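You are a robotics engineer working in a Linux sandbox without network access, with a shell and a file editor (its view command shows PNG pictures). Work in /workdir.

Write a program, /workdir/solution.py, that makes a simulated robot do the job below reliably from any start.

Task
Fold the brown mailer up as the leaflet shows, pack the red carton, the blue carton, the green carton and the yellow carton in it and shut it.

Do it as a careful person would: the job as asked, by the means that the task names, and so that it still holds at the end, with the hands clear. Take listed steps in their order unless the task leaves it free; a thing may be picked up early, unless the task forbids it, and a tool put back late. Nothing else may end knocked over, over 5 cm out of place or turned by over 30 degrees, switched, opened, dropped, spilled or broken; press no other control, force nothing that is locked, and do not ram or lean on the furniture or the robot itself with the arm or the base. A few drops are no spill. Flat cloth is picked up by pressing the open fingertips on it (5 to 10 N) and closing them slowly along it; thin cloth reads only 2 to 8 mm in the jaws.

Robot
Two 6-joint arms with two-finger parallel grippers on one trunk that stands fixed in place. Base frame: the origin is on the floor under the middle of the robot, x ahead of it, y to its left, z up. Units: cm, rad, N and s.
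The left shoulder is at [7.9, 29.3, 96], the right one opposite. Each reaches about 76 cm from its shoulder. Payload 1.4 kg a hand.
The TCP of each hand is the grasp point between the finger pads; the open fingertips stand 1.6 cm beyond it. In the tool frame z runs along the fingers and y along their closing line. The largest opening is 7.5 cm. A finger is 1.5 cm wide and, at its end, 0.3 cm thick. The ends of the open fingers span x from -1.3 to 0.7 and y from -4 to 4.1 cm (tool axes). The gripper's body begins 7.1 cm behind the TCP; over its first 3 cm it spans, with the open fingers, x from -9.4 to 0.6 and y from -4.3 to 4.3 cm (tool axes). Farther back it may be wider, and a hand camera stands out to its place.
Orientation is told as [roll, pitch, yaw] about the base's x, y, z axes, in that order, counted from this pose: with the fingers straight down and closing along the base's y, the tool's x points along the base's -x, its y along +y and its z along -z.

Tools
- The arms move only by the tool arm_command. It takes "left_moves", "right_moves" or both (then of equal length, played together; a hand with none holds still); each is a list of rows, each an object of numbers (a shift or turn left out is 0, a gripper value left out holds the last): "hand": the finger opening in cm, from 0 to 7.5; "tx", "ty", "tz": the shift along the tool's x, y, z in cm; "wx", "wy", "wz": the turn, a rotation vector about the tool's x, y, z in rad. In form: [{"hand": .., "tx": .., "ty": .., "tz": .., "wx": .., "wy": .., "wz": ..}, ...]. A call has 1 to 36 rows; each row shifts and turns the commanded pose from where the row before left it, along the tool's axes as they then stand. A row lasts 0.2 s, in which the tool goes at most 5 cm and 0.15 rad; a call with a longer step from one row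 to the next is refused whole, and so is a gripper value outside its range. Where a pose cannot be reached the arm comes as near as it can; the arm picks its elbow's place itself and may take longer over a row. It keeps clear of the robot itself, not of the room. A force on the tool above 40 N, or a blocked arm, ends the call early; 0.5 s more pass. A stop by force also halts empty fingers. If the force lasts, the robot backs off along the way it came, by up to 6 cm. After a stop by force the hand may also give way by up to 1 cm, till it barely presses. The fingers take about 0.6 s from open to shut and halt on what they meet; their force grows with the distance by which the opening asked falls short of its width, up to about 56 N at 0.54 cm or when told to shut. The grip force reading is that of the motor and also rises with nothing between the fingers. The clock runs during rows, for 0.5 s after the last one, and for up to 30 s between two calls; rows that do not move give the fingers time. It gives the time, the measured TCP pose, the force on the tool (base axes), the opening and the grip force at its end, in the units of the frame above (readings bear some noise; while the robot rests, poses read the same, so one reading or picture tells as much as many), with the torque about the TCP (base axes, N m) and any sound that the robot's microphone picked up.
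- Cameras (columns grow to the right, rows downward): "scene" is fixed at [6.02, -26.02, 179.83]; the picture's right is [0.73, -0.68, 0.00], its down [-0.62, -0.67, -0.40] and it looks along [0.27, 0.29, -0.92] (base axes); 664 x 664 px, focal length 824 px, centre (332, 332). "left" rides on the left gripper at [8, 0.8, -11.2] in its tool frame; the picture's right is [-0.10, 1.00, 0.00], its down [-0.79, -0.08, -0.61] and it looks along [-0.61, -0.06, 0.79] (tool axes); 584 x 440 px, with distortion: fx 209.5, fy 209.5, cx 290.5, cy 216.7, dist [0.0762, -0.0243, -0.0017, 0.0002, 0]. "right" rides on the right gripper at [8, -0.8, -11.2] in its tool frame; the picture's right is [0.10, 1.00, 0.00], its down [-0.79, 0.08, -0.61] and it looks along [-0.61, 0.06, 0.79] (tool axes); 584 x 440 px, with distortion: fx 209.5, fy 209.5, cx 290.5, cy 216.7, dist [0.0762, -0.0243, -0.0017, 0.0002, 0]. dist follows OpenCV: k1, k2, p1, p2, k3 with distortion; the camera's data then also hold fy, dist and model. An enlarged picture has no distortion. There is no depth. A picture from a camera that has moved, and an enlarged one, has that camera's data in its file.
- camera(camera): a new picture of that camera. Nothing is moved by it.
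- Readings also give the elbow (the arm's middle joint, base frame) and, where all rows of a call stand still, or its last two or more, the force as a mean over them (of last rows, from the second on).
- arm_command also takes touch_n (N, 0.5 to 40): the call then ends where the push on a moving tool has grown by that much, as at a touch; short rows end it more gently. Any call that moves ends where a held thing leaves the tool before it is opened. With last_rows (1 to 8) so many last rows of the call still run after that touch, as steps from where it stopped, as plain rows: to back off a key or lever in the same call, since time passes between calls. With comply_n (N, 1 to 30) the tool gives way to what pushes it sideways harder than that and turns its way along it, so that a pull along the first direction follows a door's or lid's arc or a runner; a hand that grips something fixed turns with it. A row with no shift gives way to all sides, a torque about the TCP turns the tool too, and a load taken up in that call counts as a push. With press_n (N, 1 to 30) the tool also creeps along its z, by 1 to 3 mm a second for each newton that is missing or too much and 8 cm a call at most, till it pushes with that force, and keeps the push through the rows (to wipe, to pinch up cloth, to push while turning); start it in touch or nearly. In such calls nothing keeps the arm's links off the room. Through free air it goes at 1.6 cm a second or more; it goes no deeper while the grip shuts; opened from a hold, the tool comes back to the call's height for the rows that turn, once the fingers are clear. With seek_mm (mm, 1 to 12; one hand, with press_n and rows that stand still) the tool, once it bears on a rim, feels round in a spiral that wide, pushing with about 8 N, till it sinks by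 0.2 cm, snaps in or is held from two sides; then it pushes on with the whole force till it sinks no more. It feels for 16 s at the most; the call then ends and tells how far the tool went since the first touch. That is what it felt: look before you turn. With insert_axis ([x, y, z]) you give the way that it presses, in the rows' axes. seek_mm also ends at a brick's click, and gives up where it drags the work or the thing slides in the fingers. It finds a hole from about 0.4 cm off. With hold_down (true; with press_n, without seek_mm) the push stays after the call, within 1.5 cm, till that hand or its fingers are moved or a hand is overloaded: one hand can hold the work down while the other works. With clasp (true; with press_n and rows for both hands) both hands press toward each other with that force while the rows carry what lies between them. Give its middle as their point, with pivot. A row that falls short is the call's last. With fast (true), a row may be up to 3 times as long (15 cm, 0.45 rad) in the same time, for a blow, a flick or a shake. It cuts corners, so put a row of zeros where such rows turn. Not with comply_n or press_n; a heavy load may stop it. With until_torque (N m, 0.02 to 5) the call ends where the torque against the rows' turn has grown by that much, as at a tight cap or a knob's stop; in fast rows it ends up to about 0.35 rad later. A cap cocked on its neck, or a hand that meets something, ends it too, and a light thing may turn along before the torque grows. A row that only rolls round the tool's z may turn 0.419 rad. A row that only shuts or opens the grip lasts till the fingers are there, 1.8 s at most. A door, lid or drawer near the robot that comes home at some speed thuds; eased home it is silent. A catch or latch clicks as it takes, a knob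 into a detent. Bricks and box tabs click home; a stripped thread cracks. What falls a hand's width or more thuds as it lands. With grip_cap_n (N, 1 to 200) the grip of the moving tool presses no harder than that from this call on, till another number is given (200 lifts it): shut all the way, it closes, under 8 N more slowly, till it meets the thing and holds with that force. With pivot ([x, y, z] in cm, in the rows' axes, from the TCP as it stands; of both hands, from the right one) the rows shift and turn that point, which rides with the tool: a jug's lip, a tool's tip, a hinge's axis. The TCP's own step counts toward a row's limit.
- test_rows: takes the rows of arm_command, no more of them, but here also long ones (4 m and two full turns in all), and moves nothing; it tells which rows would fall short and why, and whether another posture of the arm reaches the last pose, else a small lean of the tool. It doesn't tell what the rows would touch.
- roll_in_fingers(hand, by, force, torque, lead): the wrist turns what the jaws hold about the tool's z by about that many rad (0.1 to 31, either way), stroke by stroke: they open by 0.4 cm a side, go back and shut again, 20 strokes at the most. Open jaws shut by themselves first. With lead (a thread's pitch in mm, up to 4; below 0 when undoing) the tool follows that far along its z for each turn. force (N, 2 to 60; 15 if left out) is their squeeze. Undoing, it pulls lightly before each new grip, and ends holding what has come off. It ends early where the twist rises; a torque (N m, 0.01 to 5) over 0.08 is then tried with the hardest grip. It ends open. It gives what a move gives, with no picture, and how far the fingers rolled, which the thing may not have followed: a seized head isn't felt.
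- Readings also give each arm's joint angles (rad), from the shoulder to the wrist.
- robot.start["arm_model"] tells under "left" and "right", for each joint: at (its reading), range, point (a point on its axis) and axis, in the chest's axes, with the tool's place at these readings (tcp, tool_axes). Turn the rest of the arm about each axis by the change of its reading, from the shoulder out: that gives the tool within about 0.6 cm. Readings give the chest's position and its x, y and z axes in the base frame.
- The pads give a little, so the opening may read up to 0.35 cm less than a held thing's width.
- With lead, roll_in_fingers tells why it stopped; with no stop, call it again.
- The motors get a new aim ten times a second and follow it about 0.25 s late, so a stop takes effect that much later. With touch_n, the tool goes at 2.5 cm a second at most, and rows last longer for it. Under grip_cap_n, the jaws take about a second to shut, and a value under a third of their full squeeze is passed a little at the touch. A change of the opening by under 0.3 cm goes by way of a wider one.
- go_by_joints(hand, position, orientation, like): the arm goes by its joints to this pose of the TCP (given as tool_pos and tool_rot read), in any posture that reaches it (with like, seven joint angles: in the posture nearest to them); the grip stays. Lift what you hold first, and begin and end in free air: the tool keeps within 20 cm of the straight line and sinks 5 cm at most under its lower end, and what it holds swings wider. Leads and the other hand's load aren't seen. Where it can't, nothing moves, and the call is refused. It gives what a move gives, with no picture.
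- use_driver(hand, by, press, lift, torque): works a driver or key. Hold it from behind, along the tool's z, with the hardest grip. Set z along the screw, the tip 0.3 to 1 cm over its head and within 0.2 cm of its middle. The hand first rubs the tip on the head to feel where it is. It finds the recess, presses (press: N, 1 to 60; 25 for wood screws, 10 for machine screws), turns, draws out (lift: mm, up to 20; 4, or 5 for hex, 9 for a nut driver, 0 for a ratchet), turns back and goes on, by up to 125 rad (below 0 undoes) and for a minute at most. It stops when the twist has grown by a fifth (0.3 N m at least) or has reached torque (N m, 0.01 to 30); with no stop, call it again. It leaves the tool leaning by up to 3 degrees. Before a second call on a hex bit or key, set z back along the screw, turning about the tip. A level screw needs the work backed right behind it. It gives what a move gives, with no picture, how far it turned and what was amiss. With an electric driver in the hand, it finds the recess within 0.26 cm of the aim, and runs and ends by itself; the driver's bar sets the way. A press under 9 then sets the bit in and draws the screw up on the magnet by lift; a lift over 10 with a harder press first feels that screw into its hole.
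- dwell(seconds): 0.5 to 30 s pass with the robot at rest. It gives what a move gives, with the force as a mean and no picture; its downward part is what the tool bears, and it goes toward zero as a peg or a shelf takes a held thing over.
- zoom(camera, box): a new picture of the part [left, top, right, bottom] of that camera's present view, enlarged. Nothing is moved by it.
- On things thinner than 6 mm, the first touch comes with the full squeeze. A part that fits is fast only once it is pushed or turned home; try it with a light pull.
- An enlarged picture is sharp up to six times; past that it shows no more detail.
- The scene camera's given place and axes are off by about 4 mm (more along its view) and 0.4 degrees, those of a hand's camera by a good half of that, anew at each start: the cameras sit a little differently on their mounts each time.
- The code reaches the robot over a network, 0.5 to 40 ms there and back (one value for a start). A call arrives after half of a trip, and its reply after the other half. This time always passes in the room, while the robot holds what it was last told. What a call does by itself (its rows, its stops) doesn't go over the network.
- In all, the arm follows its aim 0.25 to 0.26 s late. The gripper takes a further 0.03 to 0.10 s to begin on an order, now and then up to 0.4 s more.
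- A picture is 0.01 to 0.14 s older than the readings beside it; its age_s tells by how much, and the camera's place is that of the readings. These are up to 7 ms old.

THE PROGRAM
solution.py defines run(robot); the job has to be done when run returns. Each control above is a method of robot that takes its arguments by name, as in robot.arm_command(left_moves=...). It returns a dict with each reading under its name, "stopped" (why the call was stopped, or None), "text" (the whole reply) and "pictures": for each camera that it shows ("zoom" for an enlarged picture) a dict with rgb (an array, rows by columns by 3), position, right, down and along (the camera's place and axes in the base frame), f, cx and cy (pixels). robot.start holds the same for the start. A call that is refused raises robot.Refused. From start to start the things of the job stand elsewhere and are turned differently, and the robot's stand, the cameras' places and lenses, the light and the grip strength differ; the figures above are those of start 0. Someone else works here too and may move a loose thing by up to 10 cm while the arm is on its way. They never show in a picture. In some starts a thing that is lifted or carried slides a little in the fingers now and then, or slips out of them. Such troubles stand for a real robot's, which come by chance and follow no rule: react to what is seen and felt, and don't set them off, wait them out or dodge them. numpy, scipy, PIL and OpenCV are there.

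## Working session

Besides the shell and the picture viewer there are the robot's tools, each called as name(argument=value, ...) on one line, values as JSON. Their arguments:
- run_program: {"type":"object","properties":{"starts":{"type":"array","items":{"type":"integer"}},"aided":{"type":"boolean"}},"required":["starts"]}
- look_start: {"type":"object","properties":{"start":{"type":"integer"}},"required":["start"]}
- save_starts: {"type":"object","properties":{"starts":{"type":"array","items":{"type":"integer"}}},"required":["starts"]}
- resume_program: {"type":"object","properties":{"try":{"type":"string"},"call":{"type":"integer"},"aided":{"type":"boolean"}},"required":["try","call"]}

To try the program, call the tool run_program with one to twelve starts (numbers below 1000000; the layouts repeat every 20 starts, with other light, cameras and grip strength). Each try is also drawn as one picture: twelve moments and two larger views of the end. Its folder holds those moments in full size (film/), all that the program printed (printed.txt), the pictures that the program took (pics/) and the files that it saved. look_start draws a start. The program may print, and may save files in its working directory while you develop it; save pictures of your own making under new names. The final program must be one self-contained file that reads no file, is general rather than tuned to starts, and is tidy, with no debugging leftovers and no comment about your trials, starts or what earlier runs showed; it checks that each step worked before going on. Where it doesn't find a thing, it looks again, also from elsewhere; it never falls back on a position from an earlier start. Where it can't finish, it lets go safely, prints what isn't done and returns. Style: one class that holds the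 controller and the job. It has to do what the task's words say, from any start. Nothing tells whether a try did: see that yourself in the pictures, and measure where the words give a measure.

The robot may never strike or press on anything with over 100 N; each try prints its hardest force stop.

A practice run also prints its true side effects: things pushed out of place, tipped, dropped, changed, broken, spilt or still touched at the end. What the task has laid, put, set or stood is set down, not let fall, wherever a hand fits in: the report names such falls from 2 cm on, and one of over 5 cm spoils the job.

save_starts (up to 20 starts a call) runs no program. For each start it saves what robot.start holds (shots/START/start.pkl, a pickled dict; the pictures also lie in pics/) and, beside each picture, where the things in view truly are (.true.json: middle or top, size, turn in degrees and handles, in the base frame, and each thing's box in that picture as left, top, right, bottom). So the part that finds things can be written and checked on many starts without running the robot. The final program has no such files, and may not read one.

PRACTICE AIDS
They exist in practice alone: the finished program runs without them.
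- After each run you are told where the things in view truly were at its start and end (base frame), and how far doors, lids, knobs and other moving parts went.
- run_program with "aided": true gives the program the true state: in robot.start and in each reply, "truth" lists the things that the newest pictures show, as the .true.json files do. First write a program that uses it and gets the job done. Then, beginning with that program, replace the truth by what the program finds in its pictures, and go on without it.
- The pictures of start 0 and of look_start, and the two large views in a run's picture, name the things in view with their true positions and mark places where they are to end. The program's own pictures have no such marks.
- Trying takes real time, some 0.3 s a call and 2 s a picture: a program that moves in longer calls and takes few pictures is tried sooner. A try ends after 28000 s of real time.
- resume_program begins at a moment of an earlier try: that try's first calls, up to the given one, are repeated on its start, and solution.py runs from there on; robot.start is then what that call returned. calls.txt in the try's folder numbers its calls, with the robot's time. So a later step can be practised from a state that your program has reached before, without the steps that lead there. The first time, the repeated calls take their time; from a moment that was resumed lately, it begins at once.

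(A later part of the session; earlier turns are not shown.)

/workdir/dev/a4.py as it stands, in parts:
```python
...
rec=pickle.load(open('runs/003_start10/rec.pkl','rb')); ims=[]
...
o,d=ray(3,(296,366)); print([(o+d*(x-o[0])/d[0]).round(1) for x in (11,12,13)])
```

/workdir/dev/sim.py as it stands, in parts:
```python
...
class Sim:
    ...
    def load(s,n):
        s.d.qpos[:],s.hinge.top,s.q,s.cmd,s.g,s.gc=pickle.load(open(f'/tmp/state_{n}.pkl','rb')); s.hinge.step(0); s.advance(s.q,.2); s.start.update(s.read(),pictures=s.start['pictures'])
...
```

```bash
cd /workdir/dev; cat st7.py
```

```text
def lidframe(B,L=0):
    B=np.radians(B); a=B+np.radians(L); return np.array([5.15+5.5*np.cos(B),0,.15+5.5*np.sin(B)]),np.array([np.cos(a),0,np.sin(a)]),np.array([-np.sin(a),0,np.cos(a)])
def curl(H,out,n,r,a,O):
    c,s=np.cos(np.radians(a)),np.sin(np.radians(a)); off=.15+.35*max(c,0); x=r*c+off*s; y=r*s-off*c; back=min(y,np.interp(a,[90,130],[-.7,-.2]))
    return (H+x*out+(y+back)/2*n,O,y-back)
def run_(b,h,W,**k):
    for w in W:
        for _ in range(3):
            b.mv(h,w,**k)
            if not b.last['stopped']: break
def wing(b,h,top=175,B=84):
    s=sg(h); b.track(); H,d,n=lidframe(B); H=H+4*d+[0,7.72*s,0]; O=rv([0,np.radians(90-B),0])@ori(-90*s,0,-55*s); out=np.array([0,s,0]); W=lambda a:curl(H,out,n,3.1,a,O)
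    b.mv(h,([0,20*s,14],O,0),(H+8*out-3*n,),(H+3.1*out-3*n,)); b.mv(h,*[W(a) for a in (0,25,50,75,100)],step=.8,tag='w100')
    run_(b,h,[W(a) for a in (125,150,165)],step=.8,tag='w'); b.mv(h,(W(177)[0],O,0),still=2,tag='flat')
def unwing(b,h,B=84):
    s=sg(h); p,O=b.aim[h]; b.mv(h,(p+[-.7,0,0],O,3),still=1); b.mv(h,(p-8*O[:,2]+[-.7,0,0],),step=1.5,tag='unwing')
def tuck(b,h,B=84):
    s=sg(h); b.track(); H,d,n=lidframe(B); H=H+9.9*d+[0,3*s,0]; O=rv([0,np.radians(90-B),0])@ori(-90*s,0,-15*s); W=lambda a:curl(H,d,n,3.5,a,O)
    b.mv(h,([5,14*s,22],None,0),(H+7*d-2*n,O),(H+3.5*d-2*n,)); run_(b,h,[W(a) for a in (0,25,50,75,100,125,150,165)],step=.8,tag='t'); b.shot()
def stage7(b):
    wing(b,R_); b.shot(); p,O=b.aim[L_]; b.mv(L_,(None,None,3),still=2); b.mv(L_,(p+[-3,0,8],),([-4,18,14],)); wing(b,L_); unwing(b,R_); b.shot(); tuck(b,R_)
def wing(b,h,top=158,B=84):
    s=sg(h); b.track(); H,d,n=lidframe(B); H=H+4*d+[0,7.72*s,0]; O=rv([0,np.radians(90-B),0])@ori(-90*s,0,-72*s); out=np.array([0,s,0]); W=lambda a:curl(H,out,n,3.1,a,O)
    b.mv(h,(H+10*out+[0,0,3],O,0),(H+8*out-3*n,),(H+3.1*out-3*n,)); b.mv(h,*[W(a) for a in (0,25,50,75,100)],step=.8,tag='w100')
    run_(b,h,[W(a) for a in (125,145,top+5)],step=.8,tag='w'); b.mv(h,W(125),W(90),(W(90)[0]+8*out+[0,0,3],),step=1.5,tag='unwing')
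def tuck(b,h,B=90,top=177):
    s=sg(h); b.track(); H,d,n=lidframe(B); H=H+9.9*d+[0,3*s,0]; O=rv([0,np.radians(90-B),0])@ori(-90*s,0,-25*s); W=lambda a:curl(H,d,n,3.5,a,O)
    b.mv(h,([3,16*s,20],O,0),(H+6*d-1.5*n+[0,5*s,0],),(H+3.5*d-1.5*n,)); b.mv(h,*[W(a) for a in (0,25,50,75,100)],step=.8,tag='t100'); run_(b,h,[W(a) for a in np.linspace(100,top,4)[1:]],step=.8,tag='t')
    if top>170: b.mv(h,(None,None,0),still=2,tag='flat')
    b.mv(h,W(min(top,130)),W(90),(W(90)[0]+[0,5*s,3],),([3,16*s,18],),step=1.5,tag='untuck')
def shut(b,h):
    o=other(h); s=sg(h); b.track(); O=ori(-90*s,0,-25*s); P=lambda a,r=9,x=.35:(lambda H,d,n:H+r*d-x*n)(*lidframe(87,a+3))
    b.mv(h,([7,14*s,18],O,0),([8.5,3*s,18],),([8,0,14.5],)); 
    for a in (0,20,40,55,65,75,85,90): b.mv(h,(P(a),),step=1,tag='lid%d'%a)
    b.mv(h,Fo([0,0,-8]),still=2,tag='press'); b.mv(h,(P(85),None,None,0),(P(70),),(P(45),),([0,15*s,15],),step=1,tag='off'); b.shot()
def stage7(b):
    lidhold(b,R_,84); p,O=b.aim[L_]; b.mv(L_,(None,None,3),still=2); b.mv(L_,(p+[-3,0,8],),([-4,18,14],)); tuck(b,L_); wing(b,L_,B=90); b.shot()
    b.mv(L_,([-5,16,12],QS(1,0,35),3),([-5,8.5,9],)); wallhold(b,L_,-3); b.mv(R_,Fo(0),(None,None,3),still=2); b.mv(R_,lidpose(-1,88,16)); wing(b,R_)
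    p,O=b.aim[L_]; b.mv(L_,(None,None,3),still=2); b.mv(L_,(p+[-3,0,7],),([-2,13,10],ori(-90,0,-55),0)); b.track(); b.mv(L_,([1,8.6,7],)); b.mv(L_,([1,8.6,5.9],),Fo([0,0,-14]),step=.5,tag='top'); shut(b,R_)
def curl(H,out,n,r,a,O,F=0):
    c,s=np.cos(np.radians(a)),np.sin(np.radians(a)); off=.15+.35*max(c,0); x=r*c+off*s; y=r*s-off*c; back=min(y,np.interp(a,[90,130],[-.7,-.2]))
    return (H+x*out+(y+back)/2*n,O,y-back,F*(c*n*np.interp(a,[110,140],[1,.3])-s*out))
def tuck(b,h,B=90,top=177):
    s=sg(h); b.track(); H,d,n=lidframe(B); H=H+9.9*d+[0,3*s,0]; O=rv([0,np.radians(90-B),0])@ori(-90*s,0,-25*s); W=lambda a,F=0:curl(H,d,n,3.6,a,O,F)
    b.mv(h,([3,16*s,20],O,0),(H+6*d-1.5*n+[0,5*s,0],),(H+3.5*d-1.5*n,)); b.mv(h,*[W(a,5) for a in (0,25,50)],step=.8,tag='t50'); b.mv(h,*[W(a,4) for a in (75,100)],step=.8,tag='t100'); run_(b,h,[W(a,4) for a in np.linspace(100,top,4)[1:]],step=.8,tag='t')
    if top>170: b.mv(h,(None,None,0,0),still=2,tag='flat')
    b.mv(h,W(min(top,130)),W(90),(W(90)[0]+[0,5*s,3],),([3,16*s,18],),step=1.5,tag='untuck')
def wingpinch(b,h,B=90):
    s=sg(h); b.track(); H,d,n=lidframe(B); H=H+4*d+[0,7.72*s,0]; O=rv([0,np.radians(90-B),0])@ori(-90*s,0,-72*s); out=np.array([0,s,0]); W=lambda a:curl(H,out,n,3.1,a,O,2.5)
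    b.mv(h,(H+10*out+[0,0,3],O,0),(H+8*out-3*n,),(H+3.1*out-3*n,)); b.mv(h,*[W(a) for a in (0,25,50,75,100)],step=.8,tag='w100')
    run_(b,h,[W(a) for a in (125,150,165)],step=.8); b.mv(h,(W(177)[0],O,0,0),still=2,tag='flat')
def stage7(b):
    lidhold(b,R_,84); p,O=b.aim[L_]; b.mv(L_,(None,None,3),still=2); b.mv(L_,(p+[-3,0,8],),([-4,18,14],)); tuck(b,L_); b.shot(); wingpinch(b,L_)
    b.mv(R_,Fo(0),(None,None,3),still=2); b.mv(R_,lidpose(-1,88,16)); wing(b,R_,162,90); unwing(b,L_); b.shot()
    b.mv(L_,([-2,15,10],ori(-90,0,-55),0)); b.track(); b.mv(L_,([1,8.6,7],)); b.mv(L_,([1,8.6,5.9],),Fo([0,0,-14]),step=.5,tag='top'); shut(b,R_)
def pads(P,Q,z,sign):
    g=np.linalg.norm(Q-P); y=(Q-P)/g*sign; z=np.array(z,float); z-=y*(z@y); z/=np.linalg.norm(z)
    return (P+Q)/2,np.array([np.cross(y,z),y,z]).T,min(g,7.5)
def shut(b,h):
    o=other(h); s=sg(h); b.track(); O=ori(-90*s,0,-25*s); P=lambda a,r=9,x=.35:(lambda H,d,n:H+r*d-x*n)(*lidframe(91,a-1))
    b.mv(h,([7,14*s,18],O,0),([8.5,3*s,18],),([8,0,14.5],)); b.mv(h,*[(P(a),) for a in (0,20,40,55,62)],step=1,tag='lid62')
    def W(a,rq,rp,T,free=0):
        H,d,n=lidframe(91,a-1); c,si=np.cos(np.radians(T)),np.sin(np.radians(T)); K=H+9.9*d+[0,2*s,0]; Q=K-rq*d-.15*n; A=K+rp*(c*d+si*n)-.15*(c*n-si*d)
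        if free: A=np.array([-6,2*s,Q[2]-.4])
        return (*pads(A,Q,O[:,2],s),2*n)
    b.mv(h,(P(45,9,1),),(P(20,9,2)+[0,0,2],),(W(25,3,3.5,70)[0]+[0,0,4],*W(25,3,3.5,70)[1:3]),tag='rest')
    run_(b,h,[W(*w) for w in ((25,3,3.5,70),(35,3.3,3.2,85),(45,3.5,2.8,100),(55,3.5,2.5,114),(62,3.5,2.5,114),(68,3.5,2.5,114),(73,3.5,2.3,112),(73,3.5,0,0,1),(82,3.5,0,0,1),(90,3.5,0,0,1))],step=.7,tag='c')
    b.mv(h,Fo([0,0,-10]),still=2,tag='press'); b.mv(h,(b.aim[h][0]+[0,0,2],None,None,0),([0,2*s,14],),([0,15*s,15],),step=1,tag='off'); b.shot(); b.last=b.r.dwell(seconds=30); b.shot()
def stage7(b):
    b.mv(R_,Fo(0),(None,None,3),still=2); b.mv(R_,lidpose(-1,88,16)); wing(b,R_,162,90); unwing(b,L_); b.shot()
    b.mv(L_,([-2,15,10],ori(-90,0,-55),0)); b.track(); b.mv(L_,([1,8.5,7],)); b.mv(L_,([1,8.5,5.9],),Fo([0,0,-14]),step=.5,tag='top'); shut(b,R_)
def shut(b,h):
    o=other(h); s=sg(h); b.track(); O=ori(-90*s,0,-25*s)
    def W(a,T=None,g=6.5,x=.15):
        H,d,n=lidframe(91,a-1); K=H+9.9*d+[0,2*s,0]; Q=K-3*d-x*n; A=Q-g*np.array([1,0,np.interp(a,[0,50,75,85],[0,.2,.2,0])])
        if T: c,si=np.cos(np.radians(T)),np.sin(np.radians(T)); A=K+2.4*(c*d+si*n)-.15*(c*n-si*d)
        return (*pads(A,Q,O[:,2],s),.7*n)
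    w=W(0,x=1.3,g=7.5); b.mv(h,([3,14*s,20],O,7.5),(w[0]+[0,2*s,6],),w)
    b.mv(h,*[W(a) for a in (0,15,30,48)],step=1,tag='lid48')
    run_(b,h,[W(48,g=5),W(48,g=3.8),W(50,120),W(57,120),W(64,120),W(71,120),W(75,g=4.5),W(80,g=6.5),W(86,g=6.5),W(90,g=6.5)],step=.7,tag='c')
    b.mv(h,Fo([0,0,-10]),still=2,tag='press'); b.mv(h,(b.aim[h][0]+[0,0,2],None,None,0),([0,2*s,14],),([0,15*s,15],),step=1,tag='off'); b.shot(); b.last=b.r.dwell(seconds=30); b.shot()
def servo(b,h,w,tag=None,n=1,step=.7,fmax=9):
    w=list(w)+[None]*(4-len(w)); base=np.zeros(3) if w[3] is None else w[3]
    for k in range(n):
        run_(b,h,[(*w[:3],base+b.I)],step=step,tag=tag if k==n-1 else None); e=b.aim[h][0]-b.tip(h)[0]; b.I=np.clip(b.I+e*[1.8,1.8,0],-4,4)
def close(b,h,B=88):
    o=other(h); s=sg(h); b.track(); H,d,n=lidframe(B); H=H+9.9*d+[0,1*s,0]; O=ori(-90*s,0,-25*s); W=lambda a,F=0:curl(H,d,n,3.2,a,O,F)
    b.mv(h,([3,16*s,20],O,0),(H+6*d-2.5*n+[0,5*s,0],),(H+3.2*d-2.5*n,)); b.mv(h,*[W(a,5) for a in (0,25,50)],step=.8,tag='t50'); b.mv(h,*[W(a,4) for a in (75,95)],step=.8,tag='t95')
    b.mv(o,(None,None,4),still=1); p,R=b.aim[o]; b.mv(o,(p-9*R[:,2],),step=1.5,tag='unwing'); b.track(); b.shot(); b.I=np.zeros(3)
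    def W(a,T,gap,B,F):
        H,d,n=lidframe(B,a+90-B); K=H+9.9*d+[0,1*s,0]; c,si=np.cos(np.radians(T)),np.sin(np.radians(T)); A=K+3*(c*d+si*n)-.15*(c*n-si*d); Q=K-min(3,1+a/12)*d-(.15+gap)*n
        return (*pads(A,Q,O[:,2],s),-F*d+(1.2*n if F==0 else 0))
    for w in ((0,98,1.5,88,4),(12,102,1.5,88,4),(25,106,1.2,88,4),(25,106,1.2,88,4),(25,110,0,88,2),(38,110,0,91,0),(50,110,0,91,0),(58,110,0,91,0),(65,110,0,91,0),(71,110,0,91,0)): servo(b,h,W(*w),'c%d'%w[0])
    def W(a,g):
        H,d,n=lidframe(91,a-1); Q=H+6.9*d+[0,s,0]-.15*n; return pads(Q-g*np.array([1,0,np.interp(a,[72,85],[.3,0])]),Q,O[:,2],s)
    for w in ((73,4.5),(80,5.5),(86,6),(92,6)): servo(b,h,W(*w),'d%d'%w[0])
    b.mv(h,Fo([0,0,-6]),still=2,tag='press'); b.mv(h,(b.aim[h][0]+[0,0,2],None,None,0),([0,2*s,14],),([0,15*s,15],),step=.7,tag='off'); b.shot(); b.last=b.r.dwell(seconds=30); b.shot()
def stage7(b):
    wingpinch(b,R_,84); p,O=b.aim[L_]; b.mv(L_,(None,None,3),still=2); b.mv(L_,(p+[-3,0,8],),([-4,18,14],)); b.mv(R_,Fo([0,0,-5])); wing(b,L_,162,86); close(b,L_)
def stage7(b):
    p,O=b.aim[R_]; b.mv(R_,(None,None,1.3),(p+[0,-1.3,-.8],rv([0,.08,0])@ori(90,0,72)),step=.7); b.mv(R_,(None,None,0),still=3,tag='repinch')
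    p,O=b.aim[L_]; b.mv(L_,(None,None,3),still=2); b.mv(L_,(p+[-3,0,8],),([-4,18,14],)); b.mv(R_,Fo([0,0,-6])); wing(b,L_,162,86); close(b,L_)
def stage7(b):
    p,O=b.aim[L_]; b.mv(L_,(p+[0,0,3],),(p+[0,5,6],),([3,16,18],),step=1.5,tag='untuck'); b.mv(R_,Fo([0,0,-8])); wingpinch(b,L_)
    if b.last['left_gripper_width']<.4: return
    b.mv(R_,Fo(0),(None,None,3),still=2); b.mv(R_,lidpose(-1,88,16)); b.mv(L_,Fo([0,0,-6])); wing(b,R_,162,90)
    if (b.ang('Rw') or 0)>70: close(b,R_,90)
def roof(b,h,T1=112):
    s=sg(h); b.shot(); b.track(); O=ori(-90*s,0,-20*s); a0=b.ang('Lid')+1; T0=b.ang('T'); b.I=np.zeros(3)
    def W(a,T,gap=0):
        H,d,n=lidframe(91,a-1); K=H+9.9*d+[0,1*s,0]; c,si=np.cos(np.radians(T)),np.sin(np.radians(T)); A=K+2.7*(c*d+si*n)-(.15+gap)*(c*n-si*d); Q=K-2.9*d-(.15+gap)*n
        return pads(A,Q,O[:,2],s)
    w=W(a0,T0,.7); b.mv(h,(w[0]+[0,s,5],*w[1:]),w,step=2)
    for w in [(a0+k,T) for k,T in enumerate(np.linspace(T0,T1,4))]+[(a,T1) for a in (58,64,70)]: servo(b,h,W(*w),'c%d'%w[0] if w[0] in (58,70) else None)
    def W(a,g):
        H,d,n=lidframe(91,a-1); Q=H+7*d+[0,s,0]-.15*n; return pads(Q-g*np.array([1,0,np.interp(a,[72,85],[.3,0])]),Q,O[:,2],s)
    for w in ((73,4.5),(80,5.5),(86,6),(93,6)): servo(b,h,W(*w))
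    b.mv(h,Fo([0,0,-8]),still=2,tag='press'); b.mv(h,(b.aim[h][0]+[0,0,2],None,None,0),([-2,2*s,15],),step=.7); b.mv(h,([0,28*s,15],),tag="off")
def unfold(b,h,a1):
    s=sg(h); b.track(); O=ori(-90*s,0,-20*s); P=lambda a,r=8,x=.2:(lambda H,d,n:H+r*d-x*n)(*lidframe(91,a-1))
    b.mv(h,([-1,0,15],O,0),(P(45),)); b.mv(h,*[(P(a),) for a in (55,65,75,a1)],step=.7,tag='unfold'); b.mv(h,(P(65),),(P(45),),([-1,0,15],),step=1); b.mv(h,([0,28*s,15],),tag="off")
def stage7(b):
    b.mv(L_,(b.aim[L_][0]+[0,3,4],),([0,20,14],)); b.mv(R_,([-1,-13,10],ori(90,0,45),0)); b.shot(); b.track(); b.mv(R_,([-3,-8.55,7],)); b.mv(R_,([-3,-8.55,5.8],),Fo([0,0,-10]),step=.5,tag='top'); b.mv(R_,([-3,-9,8],None,None,0),([0,-18,15],))
    for a1 in (0,84,89):
        if a1: unfold(b,R_,a1)
        roof(b,R_)
        if b.ang('Lid')>70: break
    b.shot()
def stage7(b):
    b.mv(L_,(b.aim[L_][0]+[0,3,4],),([0,20,14],)); b.mv(R_,([-1,-13,10],ori(0,0,30),0)); b.shot(); b.track(); b.I=np.zeros(3); servo(b,R_,([-3,-8.3,6.3],),n=2); b.mv(R_,([-3,-8.3,5.7],None,None,b.I+[0,1,-7]),step=.5,tag='top'); b.mv(R_,([-3,-9,8],None,None,0),([0,-28,15],ori(90,0,30)))
    for a1 in (0,84,89):
        if a1: unfold(b,R_,a1)
        roof(b,R_)
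        if b.ang('Lid')>70: break
    b.shot()
def rim(b,h):
    s=sg(h); b.shot(); b.track(); b.I=np.zeros(3); b.mv(h,([0,13*s,10],ori(-90*s,0,-50*s),5)); servo(b,h,([0,8.05*s,6.7],),n=2); b.mv(h,([0,8.05*s,6.25],None,None,b.I+[0,0,-13]),step=.5,tag='rim')
def stage7(b):
    b.mv(L_,(b.aim[L_][0]+[0,3,4],),([0,20,14],)); b.mv(R_,([-1,-13,10],ori(0,0,30),0)); b.shot(); b.track(); b.I=np.zeros(3); servo(b,R_,([-3,-8.3,6.3],),n=2); b.mv(R_,([-3,-8.3,5.7],None,None,b.I+[0,1,-7]),step=.5,tag='top'); b.mv(R_,([-3,-9,8],None,None,0),([0,-28,15],ori(90,0,30)))
    rim(b,L_)
    for a1 in (0,92):
        if a1: unfold(b,R_,a1)
        roof(b,R_,116)
        if b.ang('Lid')>70: break
    b.shot()
def stage7(b):
    p,O=b.aim[L_]; b.mv(R_,Fo([0,0,-8]))
    for T in (.5,2,4,8,16,30):
        b.mv(L_,(p+[0,0,-.45],O,None,[0,0,-4]),step=1,tag='down'); b.last=b.r.dwell(seconds=T); b.say(T,b.ang('T'))
        b.mv(L_,(p+[0,0,2.5],None,None,0),(p+[1.5,0,5],),step=1.5,tag='up'); b.mv(L_,(p+[.5,0,3.5],),step=1.5)
    b.last=b.r.dwell(seconds=30); b.shot()
```

```bash
cd /workdir/dev; cat vis0.py a3.py; cat ../runs/004_start14/solution.py | tail -40; ls ../start0/pics; cat ../start0/pics/000_scene.json; python3 -c "
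import json;d=json.load(open('/workdir/shots/0/pics/000_scene.true.json'))
for t in d['things'][:9]: print(t)
print([t['name'] for t in d['things']])"
```

```text
from scipy.optimize import least_squares
from scipy.ndimage import map_coordinates
TABLE=74.; CARD=.27
HALF=[(-9.55,0),(-9.68,.53),(-10.08,.93),(-10.62,1.08),(-10.62,8.53),(-10.43,8.53),(-10.27,10.75),(-8.83,13.22),(-5.8,13.22),(-5.42,12.85),(-5.42,8.53),(-5.15,8.53),(-5.15,8.83),(-5.28,9.4),
 (-5.28,14.38),(-4.87,14.38),(-4.56,20.31),(-1,20.31),(-.8,20.6),(.8,20.6),(1,20.31),(4.56,20.31),(4.87,14.38),(5.28,14.38),(5.28,9.4),(5.15,8.83),(5.15,8.53),(5.42,8.53),(5.42,12.85),(5.8,13.22),(8.83,13.22),(10.27,10.75),(10.43,8.53),(10.62,8.53),
 (10.62,7.75),(10.87,7.75),(11.0,8.4),(11.35,9.2),(11.85,9.9),(12.8,10.8),(13.85,11.55),(15.0,12.3),(18.25,12.3),(19.85,7.75),(20.55,7.75),(20.55,7.25),(23.15,7.25),(24.0,7.08),(24.72,6.6),(25.2,5.88),(25.37,5.03),(25.37,0)]
HALF=np.array(HALF); OUT=np.r_[HALF,(HALF*[1,-1])[-2:0:-1]]
SLOT=np.array([(-1.08,7.94),(1.08,7.94),(1.08,8.41),(-1.08,8.41)])
def samples(step=.4):
    P=[];N=[];I=[]
    for k,poly in enumerate((OUT,SLOT,(SLOT*[1,-1])[::-1])):
        for i,(a,b) in enumerate(zip(poly,np.roll(poly,-1,0))):
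            L=np.linalg.norm(b-a)
            if L<.45: continue
            n=max(1,int((L-.3)/step)); d=(b-a)/L
            for t in (np.arange(n)+.5)/n:
                p=a+d*(.15+t*(L-.3)); nn=np.array([-d[1],d[0]])
                if k==0 and cv2.pointPolygonTest(OUT.astype('f4'),tuple(p+nn*.7),False)>0: continue
                P.append(p);N.append(nn);I.append(i+1000*k)
    return np.c_[P,np.zeros(len(P))],np.c_[N,np.zeros(len(P))],np.array(I)
SP,SN,SI=samples()
def campose(pic): return np.array(pic['position'],float),Rot.from_matrix(np.array([pic['right'],pic['down'],pic['along']]).T).as_matrix()
def proj(pic,pose,P):
    X=(P-pose[0])@pose[1]; z=np.maximum(X[...,2],.5); x=X[...,0]/z; y=X[...,1]/z
    if pic.get('dist') is not None:
        k1,k2,p1,p2,k3=pic['dist']; r=np.minimum(x*x+y*y,3.3); g=1+k1*r+k2*r*r+k3*r**3
        x,y=x*g+2*p1*x*y+p2*(r+2*x*x),y*g+p1*(r+2*y*y)+2*p2*x*y
    return np.stack([x*pic['f']+pic['cx']-.5,y*pic.get('fy',pic['f'])+pic['cy']-.5],-1)
def brown(pic):
    a=pic['rgb'].astype('f4'); return (a[...,0]-a[...,2])
def measure(pic,B,pose,P,N,rad):
    u=proj(pic,pose,P); T=np.cross([0,0,1],N); t=proj(pic,pose,P+.05*T)-u; n=np.c_[t[:,1],-t[:,0]]; n/=np.linalg.norm(n,axis=1)[:,None]+1e-9
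    n*=np.sign(((proj(pic,pose,P+.05*N)-u)*n).sum(1))[:,None]
    s=np.arange(-rad-4,rad+4.01,.5); X=u[:,None]+n[:,None]*s[None,:,None]
    v=map_coordinates(B,[X[...,1],X[...,0]],order=1,cval=np.nan)
    k=np.array([1,1,1,1,1,.5,0,-.5,-1,-1,-1,-1,-1])/5.5*np.exp(-.5*(np.arange(-6,7)/4)**2)
    g=np.nan_to_num(np.lib.stride_tricks.sliding_window_view(v,13,1)@k); ss=s[6:-6]
    j=np.clip((g*np.exp(-.5*(ss/rad)**2)).argmax(1),1,len(ss)-2); i=np.arange(len(P))
    for _ in range(3): j=np.clip(j+(g[i,j+1]>g[i,j]).astype(int)-(g[i,j-1]>g[i,j]),1,len(ss)-2)
    a,b,c=g[i,j-1],g[i,j],g[i,j+1]; off=ss[j]+.5*np.clip(.5*(a-c)/(a-2*b+c-1e-9),-1,1)
    ok=(b>12)&(np.abs(off)<rad)
    return u+n*off[:,None],n,ok
def fitcam(pic,pose,P,N,rads=(30,20,12,8,5,3,3)):
    B=brown(pic)
    for rad in rads:
        m,n,ok=measure(pic,B,pose,P,N,rad)
        f=lambda x:(pose[0]+x[:3],rv(x[3:])@pose[1])
        res=lambda x:np.r_[((proj(pic,f(x),P[ok])-m[ok])*n[ok]).sum(1)]
        x=np.zeros(6)
        for it in range(4):
            r=res(x); J=np.array([(res(x+e*1e-4)-r)/1e-4 for e in np.eye(6)]).T; w=1/(1+(r/(rad/6))**2)
            H=J.T@(J*w[:,None]); D=np.diag([1,1,1,1,1,1])*rad**2*.1
            x-=np.linalg.solve(H+D,J.T@(w*r)+D@x)
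        pose=f(x)
    return pose,r,H,m[ok]
import pickle, time, numpy as np, cv2
from scipy.optimize import least_squares
from scipy.spatial.transform import Rotation as Rot
R0=np.diag([-1.,1,-1])
def rpy(r): return Rot.from_euler('xyz',r).as_matrix()@R0
def rv(v): return Rot.from_rotvec(v).as_matrix()
def logr(R): return Rot.from_matrix(R).as_rotvec()
class Bot:
    def __init__(s,robot):
        s.r=robot; s.last=robot.start; s.log=open('log.txt','w'); s.rec=[]
        s.cmd={h:s.meas(h) for h in ('left','right')}
    def say(s,*a):
        print(*a,file=s.log,flush=True)
    def meas(s,h): return np.array(s.last[h+'_tool_pos'],float),rpy(s.last[h+'_tool_rot'])
    def rows(s,h,p,R,step=4.,n=None):
        p0,Ra=s.cmd[h]; w=logr(Ra.T@R)
        n=n or int(max(1,np.ceil(np.linalg.norm(p-p0)/step),np.ceil(np.linalg.norm(w)/.14)))
        out=[]
        for k in range(n):
            t=(Ra@rv(w*k/n)).T@(p-p0)/n
            out.append(dict(zip(('tx','ty','tz','wx','wy','wz'),map(float,[*t,*(w/n)]))))
        s.cmd[h]=(np.array(p,float),R)
        return out
    def go(s,h,p,R=None,hand=None,step=4.,**kw):
        R=s.cmd[h][1] if R is None else R
        rows=s.rows(h,np.array(p,float),R,step)
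        if hand is not None: rows[0]['hand']=hand
        for k in range(0,len(rows),36):
            s.last=s.r.arm_command(**{h+'_moves':rows[k:k+36]},**kw)
        s.note(h)
    def note(s,h):
        m=s.meas(h); c=s.cmd[h]; L=s.last
        s.say('t',L['t'],h,'cmd',c[0].round(2),'err',(m[0]-c[0]).round(2),np.degrees(logr(m[1]@c[1].T)).round(1),'F',L[h+'_contact_force'],'w',L[h+'_gripper_width'],L['stopped'],list(L.get('pictures',{})))
    def keep(s,r,tag=''):
        s.rec.append((tag,{k:v for k,v in s.last.items() if k!='pictures'},r)); return r
    def zoom(s,P,rad,tag=''):
        c=s.r.start['pictures']['scene']; d=np.array(P)-c['position']; z=d@c['along']
        x=d@c['right']/z*c['f']+c['cx']; y=d@c['down']/z*c['f']+c['cy']; q=min(331,rad/z*c['f'])
        x=np.clip(x,q,664-q); y=np.clip(y,q,664-q)
        return s.keep(s.r.zoom(camera='scene',box=[int(x-q),int(y-q),int(x+q),int(y+q)]),tag)
    def save(s): pickle.dump(s.rec,open('rec.pkl','wb'))
class Chain:
    def __init__(s,m,chest=(0,0,96.)):
        k=[0,1,3,4,5,6]
        s.q0=np.array(m['at'])[k]; s.lim=np.array(m['range'])[k]
        s.pt=np.array(m['point'])[k]+chest; a=np.array(m['axis'])[k]; s.ax=a/np.linalg.norm(a,axis=1)[:,None]
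        s.p=np.array(m['tcp'])+chest; s.R=Rot.from_matrix(np.array(m['tool_axes']).T).as_matrix()
    def fk(s,q,full=False):
        R=np.eye(3); t=np.zeros(3); P=[];A=[]; Q=Rot.from_rotvec(s.ax*(q-s.q0)[:,None]).as_matrix()
        for i in range(6):
            P.append(R@s.pt[i]+t); A.append(R@s.ax[i])
            t=t+R@(s.pt[i]-Q[i]@s.pt[i]); R=R@Q[i]
        if full: return R@s.p+t,R@s.R,np.array(P),np.array(A)
        return R@s.p+t,R@s.R
    def ik(s,p,R,q=None):
        q=(s.q0 if q is None else q).copy()
        for _ in range(60):
            a,B,P,A=s.fk(q,True); e=np.r_[p-a,20*logr(R@B.T)]
            if np.abs(e).max()<1e-3: break
            J=np.r_[np.cross(A,a-P).T,20*A.T]; d=np.linalg.solve(J.T@J+.1*np.eye(6),J.T@e)
            q+=d*min(1,.4/np.abs(d).max())
        return q,(np.minimum(q-s.lim[:,0],s.lim[:,1]-q).min() if np.abs(e).max()<.01 else -9)
def grav(p,R,P,A):
    ms=[(1,1.47,(P[1]+P[2])/2),(2,.98,(P[2]+P[3])/2),(3,.47,P[4]),(4,.4,P[5]),(5,.7,p+R@[-4.4,0,-9])]
    return np.array([sum(m*.0981*((c-P[j])[0]*A[j][1]-(c-P[j])[1]*A[j][0]) for k,m,c in ms if k>=j) for j in range(6)])
C0=np.array([35,0,74.])
def truepose(ch,x,q):
    dq=x[:6]+x[12:18]*grav(*ch.fk(q,True)); p,R=ch.fk(q+np.radians(dq)); Rb=rv(np.radians(x[21:24]))
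    return Rb@(p-C0)+C0+x[18:21],Rb@R
def readpose(ch,x,p,R,q):
    Rb=rv(np.radians(x[21:24])); q,_=ch.ik(Rb.T@(p-C0-x[18:21])+C0,Rb.T@R,q)
    q=q-np.radians(x[:6]+x[12:18]*grav(*ch.fk(q-np.radians(x[:6]),True)))
    return *ch.fk(q),q,(np.minimum(q-ch.lim[:,0],ch.lim[:,1]-q).min() if _>-9 else -9)
am,D=pickle.load(open(f'dev/cal14.pkl','rb')); X={}
for h in ('left','right'):
    ch=Chain(am[h]); E=[]
    for tag,L,p0,pose,C,med,n in D:
        if tag!=h or med>.22 or n<120: continue
        p=np.array(L[h+'_tool_pos']); R=rpy(L[h+'_tool_rot']); q=ch.ik(p,R,np.array(L[h+'_joint angles'])[[0,1,3,4,5,6]])[0]
        E.append((q,R.T@(p0[0]-p),R.T@p0[1],pose))
    def res(x):
        out=[]
        for q,cp,cR,pose in E:
            p,R=truepose(ch,x,q); Rt=pose[1]@(rv(np.radians(x[9:12]))@cR).T; pt=pose[0]-Rt@(cp+x[6:9])
            out.append(np.r_[pt+Rt[:,2]*1.6-p-R[:,2]*1.6,np.degrees(logr(Rt@R.T))*.3])
        return np.array(out)
    o=least_squares(lambda x:np.r_[res(x).ravel(),x*np.r_[[.03]*6,[.3]*6,[.2]*6,[.1]*6]],np.zeros(24),method='lm')
    X[h]=o.x.round(3).tolist(); print('#',res(o.x).std(0).round(3))
print('CAL=',X)
        s.pt=np.array(m['point'])[k]+chest; a=np.array(m['axis'])[k]; s.ax=a/np.linalg.norm(a,axis=1)[:,None]
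        s.p=np.array(m['tcp'])+chest; s.R=Rot.from_matrix(np.array(m['tool_axes']).T).as_matrix()
    def fk(s,q,full=False):
        R=np.eye(3); t=np.zeros(3); P=[];A=[]; Q=Rot.from_rotvec(s.ax*(q-s.q0)[:,None]).as_matrix()
        for i in range(6):
            P.append(R@s.pt[i]+t); A.append(R@s.ax[i])
            t=t+R@(s.pt[i]-Q[i]@s.pt[i]); R=R@Q[i]
        if full: return R@s.p+t,R@s.R,np.array(P),np.array(A)
        return R@s.p+t,R@s.R
    def ik(s,p,R,q=None):
        q=(s.q0 if q is None else q).copy()
        for _ in range(60):
            a,B,P,A=s.fk(q,True); e=np.r_[p-a,20*logr(R@B.T)]
            if np.abs(e).max()<1e-3: break
            J=np.r_[np.cross(A,a-P).T,20*A.T]; d=np.linalg.solve(J.T@J+.1*np.eye(6),J.T@e)
            q+=d*min(1,.4/np.abs(d).max())
        return q,(np.minimum(q-s.lim[:,0],s.lim[:,1]-q).min() if np.abs(e).max()<.01 else -9)
def run(robot):
    b=Bot(robot); rng=np.random.default_rng(1)
    m=[t for t in robot.start['truth'] if t['name']=='brown mailer'][0]; c=np.array(m['centre'])
    b.rec.append(('start',None,robot.start))
    for h,s in (('left',1),('right',-1)): b.go(h,[25,s*48,98],rpy([0,0,s*.5]))
    b.zoom(c+[7,0,0],25,'scene')
    for h,s in (('left',1),('right',-1)):
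        ch=Chain(robot.start['arm_model'][h]); n=0
        b.go(h,[35,s*15,95],R0,hand=0.)
        while n<22:
            p=c+[rng.uniform(-4,16),s*rng.uniform(-8,16),rng.uniform(7,20)]
            R=rpy([rng.uniform(-.6,.6),rng.uniform(-.5,.6),-s*.7+rng.uniform(-1.7,1.7)])
            q,mg=ch.ik(p,R)
            cam=p+R@[8,0,-11.2]; d=R@[-.3,0,.95]; hit=cam+d*(74-cam[2])/d[2]
            if mg<.15 or cam[0]<20 or (p+R@[-5,0,-20])[0]>c[0]+17 or np.linalg.norm(hit-c-[5,0,0])>9: continue
            n+=1
            b.go(h,p,R); b.keep(robot.camera(camera=h),h)
            if n%6==0:
                for d in ([1.5,0,0],[-1.5,0,0],[0,1.5,0],[0,-1.5,0]):
                    b.go(h,p+d,R,step=.5); b.go(h,p,R,step=.5); b.keep(robot.camera(camera=h),h)
        b.go(h,[35,s*15,95],R0)
        b.go(h,[25,s*48,98],rpy([0,0,s*.5]))
    b.save()
000_left.json
000_left.png
000_right.json
000_right.png
000_scene.json
000_scene.png
{"position": [6.02, -26.02, 179.83], "right": [0.7335, -0.6796, 0.0], "down": [-0.6223, -0.6717, -0.402], "along": [0.2732, 0.2949, -0.9157], "f": 824.4, "cx": 332.0, "cy": 332.0, "age_s": 0.024}{'name': 'brown mailer', 'centre': [23.4, 1.6, 74.1], 'size': [17.6, 10.3, 0.3], 'yaw': -111.0, 'tilt': 0, 'foot_top_z': [74.0, 74.3], 'box': [233, 362, 353, 503]}
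{'name': 'red carton', 'centre': [45.8, 15.9, 75.0], 'size': [6.2, 3.2, 2.0], 'yaw': -175.0, 'tilt': 0, 'foot_top_z': [74.0, 76.0], 'box': [319, 236, 364, 284]}
{'name': 'brown mailer inside', 'top': [23.8, 1.4, 74.3], 'size': [13.2, 7.6], 'yaw': -111.0}
{'name': 'blue carton', 'centre': [39.7, -17.5, 75.0], 'size': [6.2, 3.2, 2.0], 'yaw': -94.0, 'tilt': 0, 'foot_top_z': [74.0, 76.0], 'box': [456, 426, 508, 481]}
{'name': 'green carton', 'centre': [49.7, 22.9, 75.0], 'size': [6.2, 3.2, 2.0], 'yaw': 155.0, 'tilt': 0, 'foot_top_z': [74.0, 76.0], 'box': [309, 197, 352, 231]}
{'name': 'yellow carton', 'centre': [50.1, -17.6, 75.0], 'size': [6.2, 3.2, 2.0], 'yaw': -53.0, 'tilt': 0, 'foot_top_z': [74.0, 76.0], 'box': [510, 385, 561, 420]}
{'name': 'brown mailer left inner wall', 'centre': [29.8, 18.1, 74.1], 'handles': [[30.5, 19.9, 74.1]], 'moves': 'turns', 'axis': [0.93, -0.36, 0.0], 'pivot': [28.9, 15.6, 74.1], 'now': -0.0, 'shut_open': [90.0, 0.0], 'box': [211, 294, 287, 348]}
{'name': 'brown mailer left wall top', 'centre': [28.7, 15.3, 74.1], 'moves': 'turns', 'axis': [0.93, -0.36, 0.0], 'pivot': [28.6, 14.9, 74.1], 'now': -0.0, 'shut_open': [90.0, 0.0], 'box': [221, 325, 288, 352]}
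{'name': 'brown mailer left back ear', 'centre': [34.5, 8.8, 74.1], 'handles': [[34.8, 10.5, 74.1]], 'moves': 'turns', 'axis': [0.93, -0.36, 0.0], 'pivot': [33.9, 6.6, 74.1], 'now': 0.0, 'shut_open': [90.0, 0.0], 'box': [296, 326, 341, 363]}
['brown mailer', 'red carton', 'brown mailer inside', 'blue carton', 'green carton', 'yellow carton', 'brown mailer left inner wall', 'brown mailer left wall top', 'brown mailer left back ear', 'brown mailer left outer wall', 'brown mailer left lid wing', 'brown mailer left front ear', 'brown mailer back wall', 'brown mailer lid', 'brown mailer front wall', 'mailer leaflet']
```

View /workdir/start0/pics/000_scene.png

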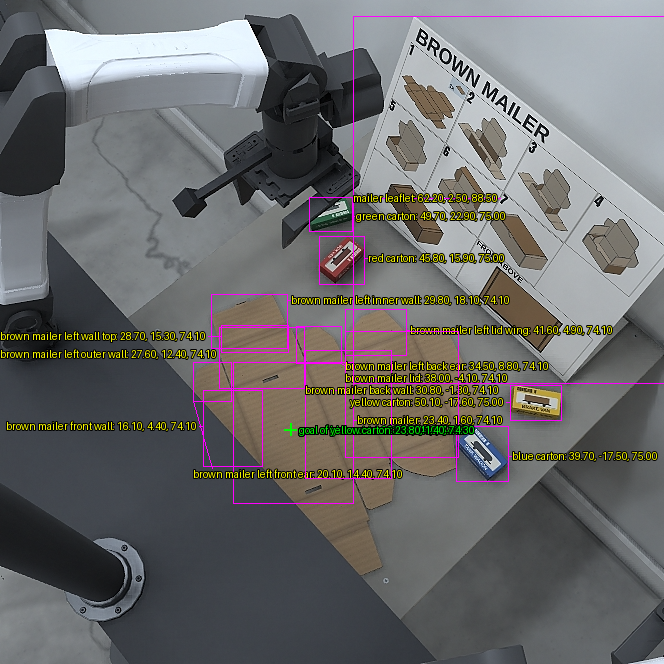

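```bash
cd /workdir; cat > dev/lay.py <<'E'
import json,glob,pickle,numpy as np
def things(n):
    T={}
    for f in sorted(glob.glob(f'/workdir/shots/{n}/pics/*.true.json')):
        for t in json.load(open(f))['things']: T[t['name']]=t
    return T
if __name__=='__main__':
  for n in range(20):
    T=things(n); m=T['brown mailer']; S=pickle.load(open(f'shots/{n}/start.pkl','rb')); l=T.get('mailer leaflet',{})
    print(n,m['centre'][:2],int(m['yaw']+90),'|',*['%.0f,%.0f/%d'%(*T[c+' carton']['centre'][:2],(T[c+' carton']['yaw']+90)%180-90) if c+' carton' in T else '-' for c in('red','green','blue','yellow')],'| L',l.get('centre',[0])[:2],l.get('yaw'),'| cam',np.round(S['pictures']['scene']['position']).astype(int),np.round(S['chest position'],1), {tuple(T[c+' carton']['size']) for c in('red','green','blue','yellow') if c+' carton' in T})
  print(l)
E
python3 dev/lay.py; grep -h -o "heard[^]]*" runs/*/log.txt | sort | uniq -c | sort -rn | head -5; grep -h "left the tool\|out of reach\|force" runs/*/log.txt | cut -c90-260 | sort | uniq | head -6; python3 -c "
import pickle;S=pickle.load(open('shots/0/start.pkl','rb'));print(S.keys());print(S['pictures']['left'].keys())
R=pickle.load(open('runs/004_start14/rec.pkl','rb'));print(R[3][1]['text'][:900]);print(R[3][2].keys(),R[1][2]['pictures']['zoom'].keys(),R[1][2]['pictures']['zoom']['rgb'].shape)"; du -sh runs; df -h . | tail -1
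```

```text
0 [23.4, 1.6] -21 | 46,16/5 50,23/-25 40,-18/86 50,-18/-53 | L [62.2, 2.5] -90.0 | cam [  6 -26 180] [-0. -0. 96.] {(6.2, 3.2, 2.0)}
1 [37.9, 5.3] 9 | 60,26/78 66,15/-64 51,-11/69 59,-12/82 | L [0] None | cam [ 27 -19 182] [-0.  0. 96.] {(6.2, 3.2, 2.0)}
2 [39.9, 1.2] -11 | 66,11/-68 53,18/-38 56,-20/11 65,-21/44 | L [0] None | cam [ 32 -22 168] [-0.  0. 96.] {(6.2, 3.2, 2.0)}
3 [33.4, 13.6] 0 | 42,36/20 51,34/70 50,-9/-11 56,-0/-70 | L [0] None | cam [ 26  79 134] [ 0.  0. 96.] {(6.2, 3.2, 2.0)}
4 [30.6, 5.4] 21 | 32,27/-37 47,29/56 42,-16/-40 54,-10/56 | L [0] None | cam [ 11 -28 177] [ 0.  0. 96.] {(6.2, 3.2, 2.0)}
5 [28.4, 12.2] -18 | 44,32/-42 53,27/-38 54,-16/-4 40,-14/85 | L [0] None | cam [ 15  -7 179] [ 0. -0. 96.] {(6.2, 3.2, 2.0)}
6 [32.4, 2.1] -10 | 44,19/84 55,18/73 42,-16/2 54,-18/48 | L [0] None | cam [  0 -28 197] [ 0.  0. 96.] {(6.2, 3.2, 2.0)}
7 [33.9, -9.4] -13 | 33,15/-77 54,13/-10 40,-30/-45 51,-31/10 | L [0] None | cam [ -4 -45 207] [ 0.  0. 96.] {(6.2, 3.2, 2.0)}
8 [29.9, 7.9] -10 | 50,28/32 59,37/1 42,-10/-35 53,-9/-28 | L [0] None | cam [  7 -22 205] [-0. -0. 96.] {(6.2, 3.2, 2.0)}
9 [35.4, 0.9] 13 | 48,29/11 57,19/52 51,-15/-34 60,-12/2 | L [0] None | cam [ 18  11 186] [ 0. -0. 96.] {(6.2, 3.2, 2.0)}
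10 [41.6, 9.3] -25 | 55,31/-33 59,20/-65 47,-12/-14 61,-12/32 | L [0] None | cam [ -4  86 114] [ 0.  0. 96.] {(6.2, 3.2, 2.0)}
11 [43.8, 0.8] 14 | 52,23/-72 61,21/50 37,-22/-22 59,-13/14 | L [0] None | cam [ 30 -13 172] [ 0. -0. 96.] {(6.2, 3.2, 2.0)}
12 [27.7, 10.7] -13 | 43,28/33 55,19/-88 37,-14/8 52,-12/-16 | L [0] None | cam [  9 -14 165] [-0.  0. 96.] {(6.2, 3.2, 2.0)}
13 [29.3, 9.2] -30 | 45,20/-70 52,22/79 40,-19/75 48,-15/-8 | L [62.2, 2.5] -90.0 | cam [ 15 -14 178] [ 0.  0. 96.] {(6.2, 3.2, 2.0)}
14 [33.5, 0.3] 7 | 50,20/46 58,20/83 50,-22/89 56,-16/70 | L [0] None | cam [ 15  31 181] [-0. -0. 96.] {(6.2, 3.2, 2.0)}
15 [32.4, 8.0] -15 | 57,20/4 51,30/14 61,-17/-6 59,-9/-8 | L [0] None | cam [ 12 -30 174] [ 0.  0. 96.] {(6.2, 3.2, 2.0)}
16 [33.6, -13.1] 15 | 61,-0/-74 50,14/-41 51,-32/-34 56,-25/-1 | L [0] None | cam [ 18  26 173] [ 0. -0. 96.] {(6.2, 3.2, 2.0)}
17 [29.7, -1.6] 7 | 42,16/12 54,14/-17 41,-24/19 47,-31/0 | L [0] None | cam [ 14   3 180] [-0. -0. 96.] {(6.2, 3.2, 2.0)}
18 [33.4, -9.3] -9 | 45,9/-80 54,6/-43 41,-29/29 52,-29/46 | L [0] None | cam [ 16 -18 185] [ 0.  0. 96.] {(6.2, 3.2, 2.0)}
19 [29.7, -9.1] 5 | 41,11/49 53,12/-22 55,-20/-67 45,-27/88 | L [0] None | cam [  5  23 172] [ 0.  0. 96.] {(6.2, 3.2, 2.0)}
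{}
      5 heard: click'
      2 heard: thud, thud'

 (left hand): the held thing left the tool; the commanded pose is now the measured one  box[37.  -1.8  0.1] -2/0 Li=105 Lo=89 Lt=67 Rbe=89 Lbe=89 Lfe=89 Rfe=81
 in row 3 (left hand): the held thing left the tool; the commanded pose is now the measured one  box[36.6 -2.4  0.2] 2/0 Li=104 Lo=89 Lt=68 Rbe=93 Lfe=89 Lbe=89 Rfe=81
 in row 5 (left hand): the force on the tool passed its limit at 40 N (the readings are from after the stop); the commanded pose is now the measured one  box[-0.1 -0.5  0.
, 'left_ft_torque', 'left_gripper_width', 'left_finger_force', 'left_joint angles', 'left_elbow', 'right_tool_pos', 'right_tool_rot', 'right_contact_force', 'right_ft_torq
and out of reach, approached as far as the arm can: row 2 (row 2: the arm would meet the robot's body; short by 2.3 cm and 0.0 rad)"] box[34.8  0.4  0.2] 0/1 Rt=78 Lt=80 L
dict_keys(['stopped', 'text', 't', 'left_tool_pos', 'left_tool_rot', 'left_contact_force', 'left_ft_torque', 'left_gripper_width', 'left_finger_force', 'left_joint angles', 'left_elbow', 'right_tool_pos', 'right_tool_rot', 'right_contact_force', 'right_ft_torque', 'right_gripper_width', 'right_finger_force', 'right_joint angles', 'right_elbow', 'chest position', 'chest axes', 'pictures', 'arm_model'])
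dict_keys(['position', 'right', 'down', 'along', 'f', 'cx', 'cy', 'fy', 'dist', 'model', 'age_s', 'rgb'])
t: 10.8
left_tool_pos: [33.58, -1.42, 90.98]
left_tool_rot: [-0.277, 0.038, 0.897]
left_contact_force: [-3.1, 2.6, -0.2]
left_ft_torque: [0.0, -0.01, -0.07]
left_gripper_width: 0.03
left_finger_force: 41.7
left_joint angles: [0.738, 0.325, 0.0, 1.773, 0.764, 1.552, 1.642]
left_elbow: [13.64, 22.82, 121.02]
right_tool_pos: [24.84, -48.01, 98.11]
right_tool_rot: [-0.007, 0.005, -0.489]
right_contact_force: [-1.4, 1.1, -0.5]
right_ft_torque: [-0.02, 0.06, 0.02]
right_gripper_width: 7.52
right_finger_force: 0.1
right_joint angles: [-0.719, 0.12, 0.0, 1.693, 1.332, 1.58, -0.23]
right_elbow: [9.88, -33.45, 122.4]
left joints allow a turn about the tool's z of: [3.84, -0.349]
chest position: [-0.0, -0.0, 96.01]
chest axes: [[1.0, 0.0, 0.0], [0.0, 1.0, 0.0], [0.0, 0.0, 1.0]]
dict_keys(['stopped', 'text', 'taken', 'truth', 'pictures']) dict_keys(['position', 'right', 'down', 'along', 'f', 'cx', 'cy', 'age_s', 'rgb']) (664, 664, 3)
485M	runs
/dev/vda        252G  2.0G   80G   3% /
```

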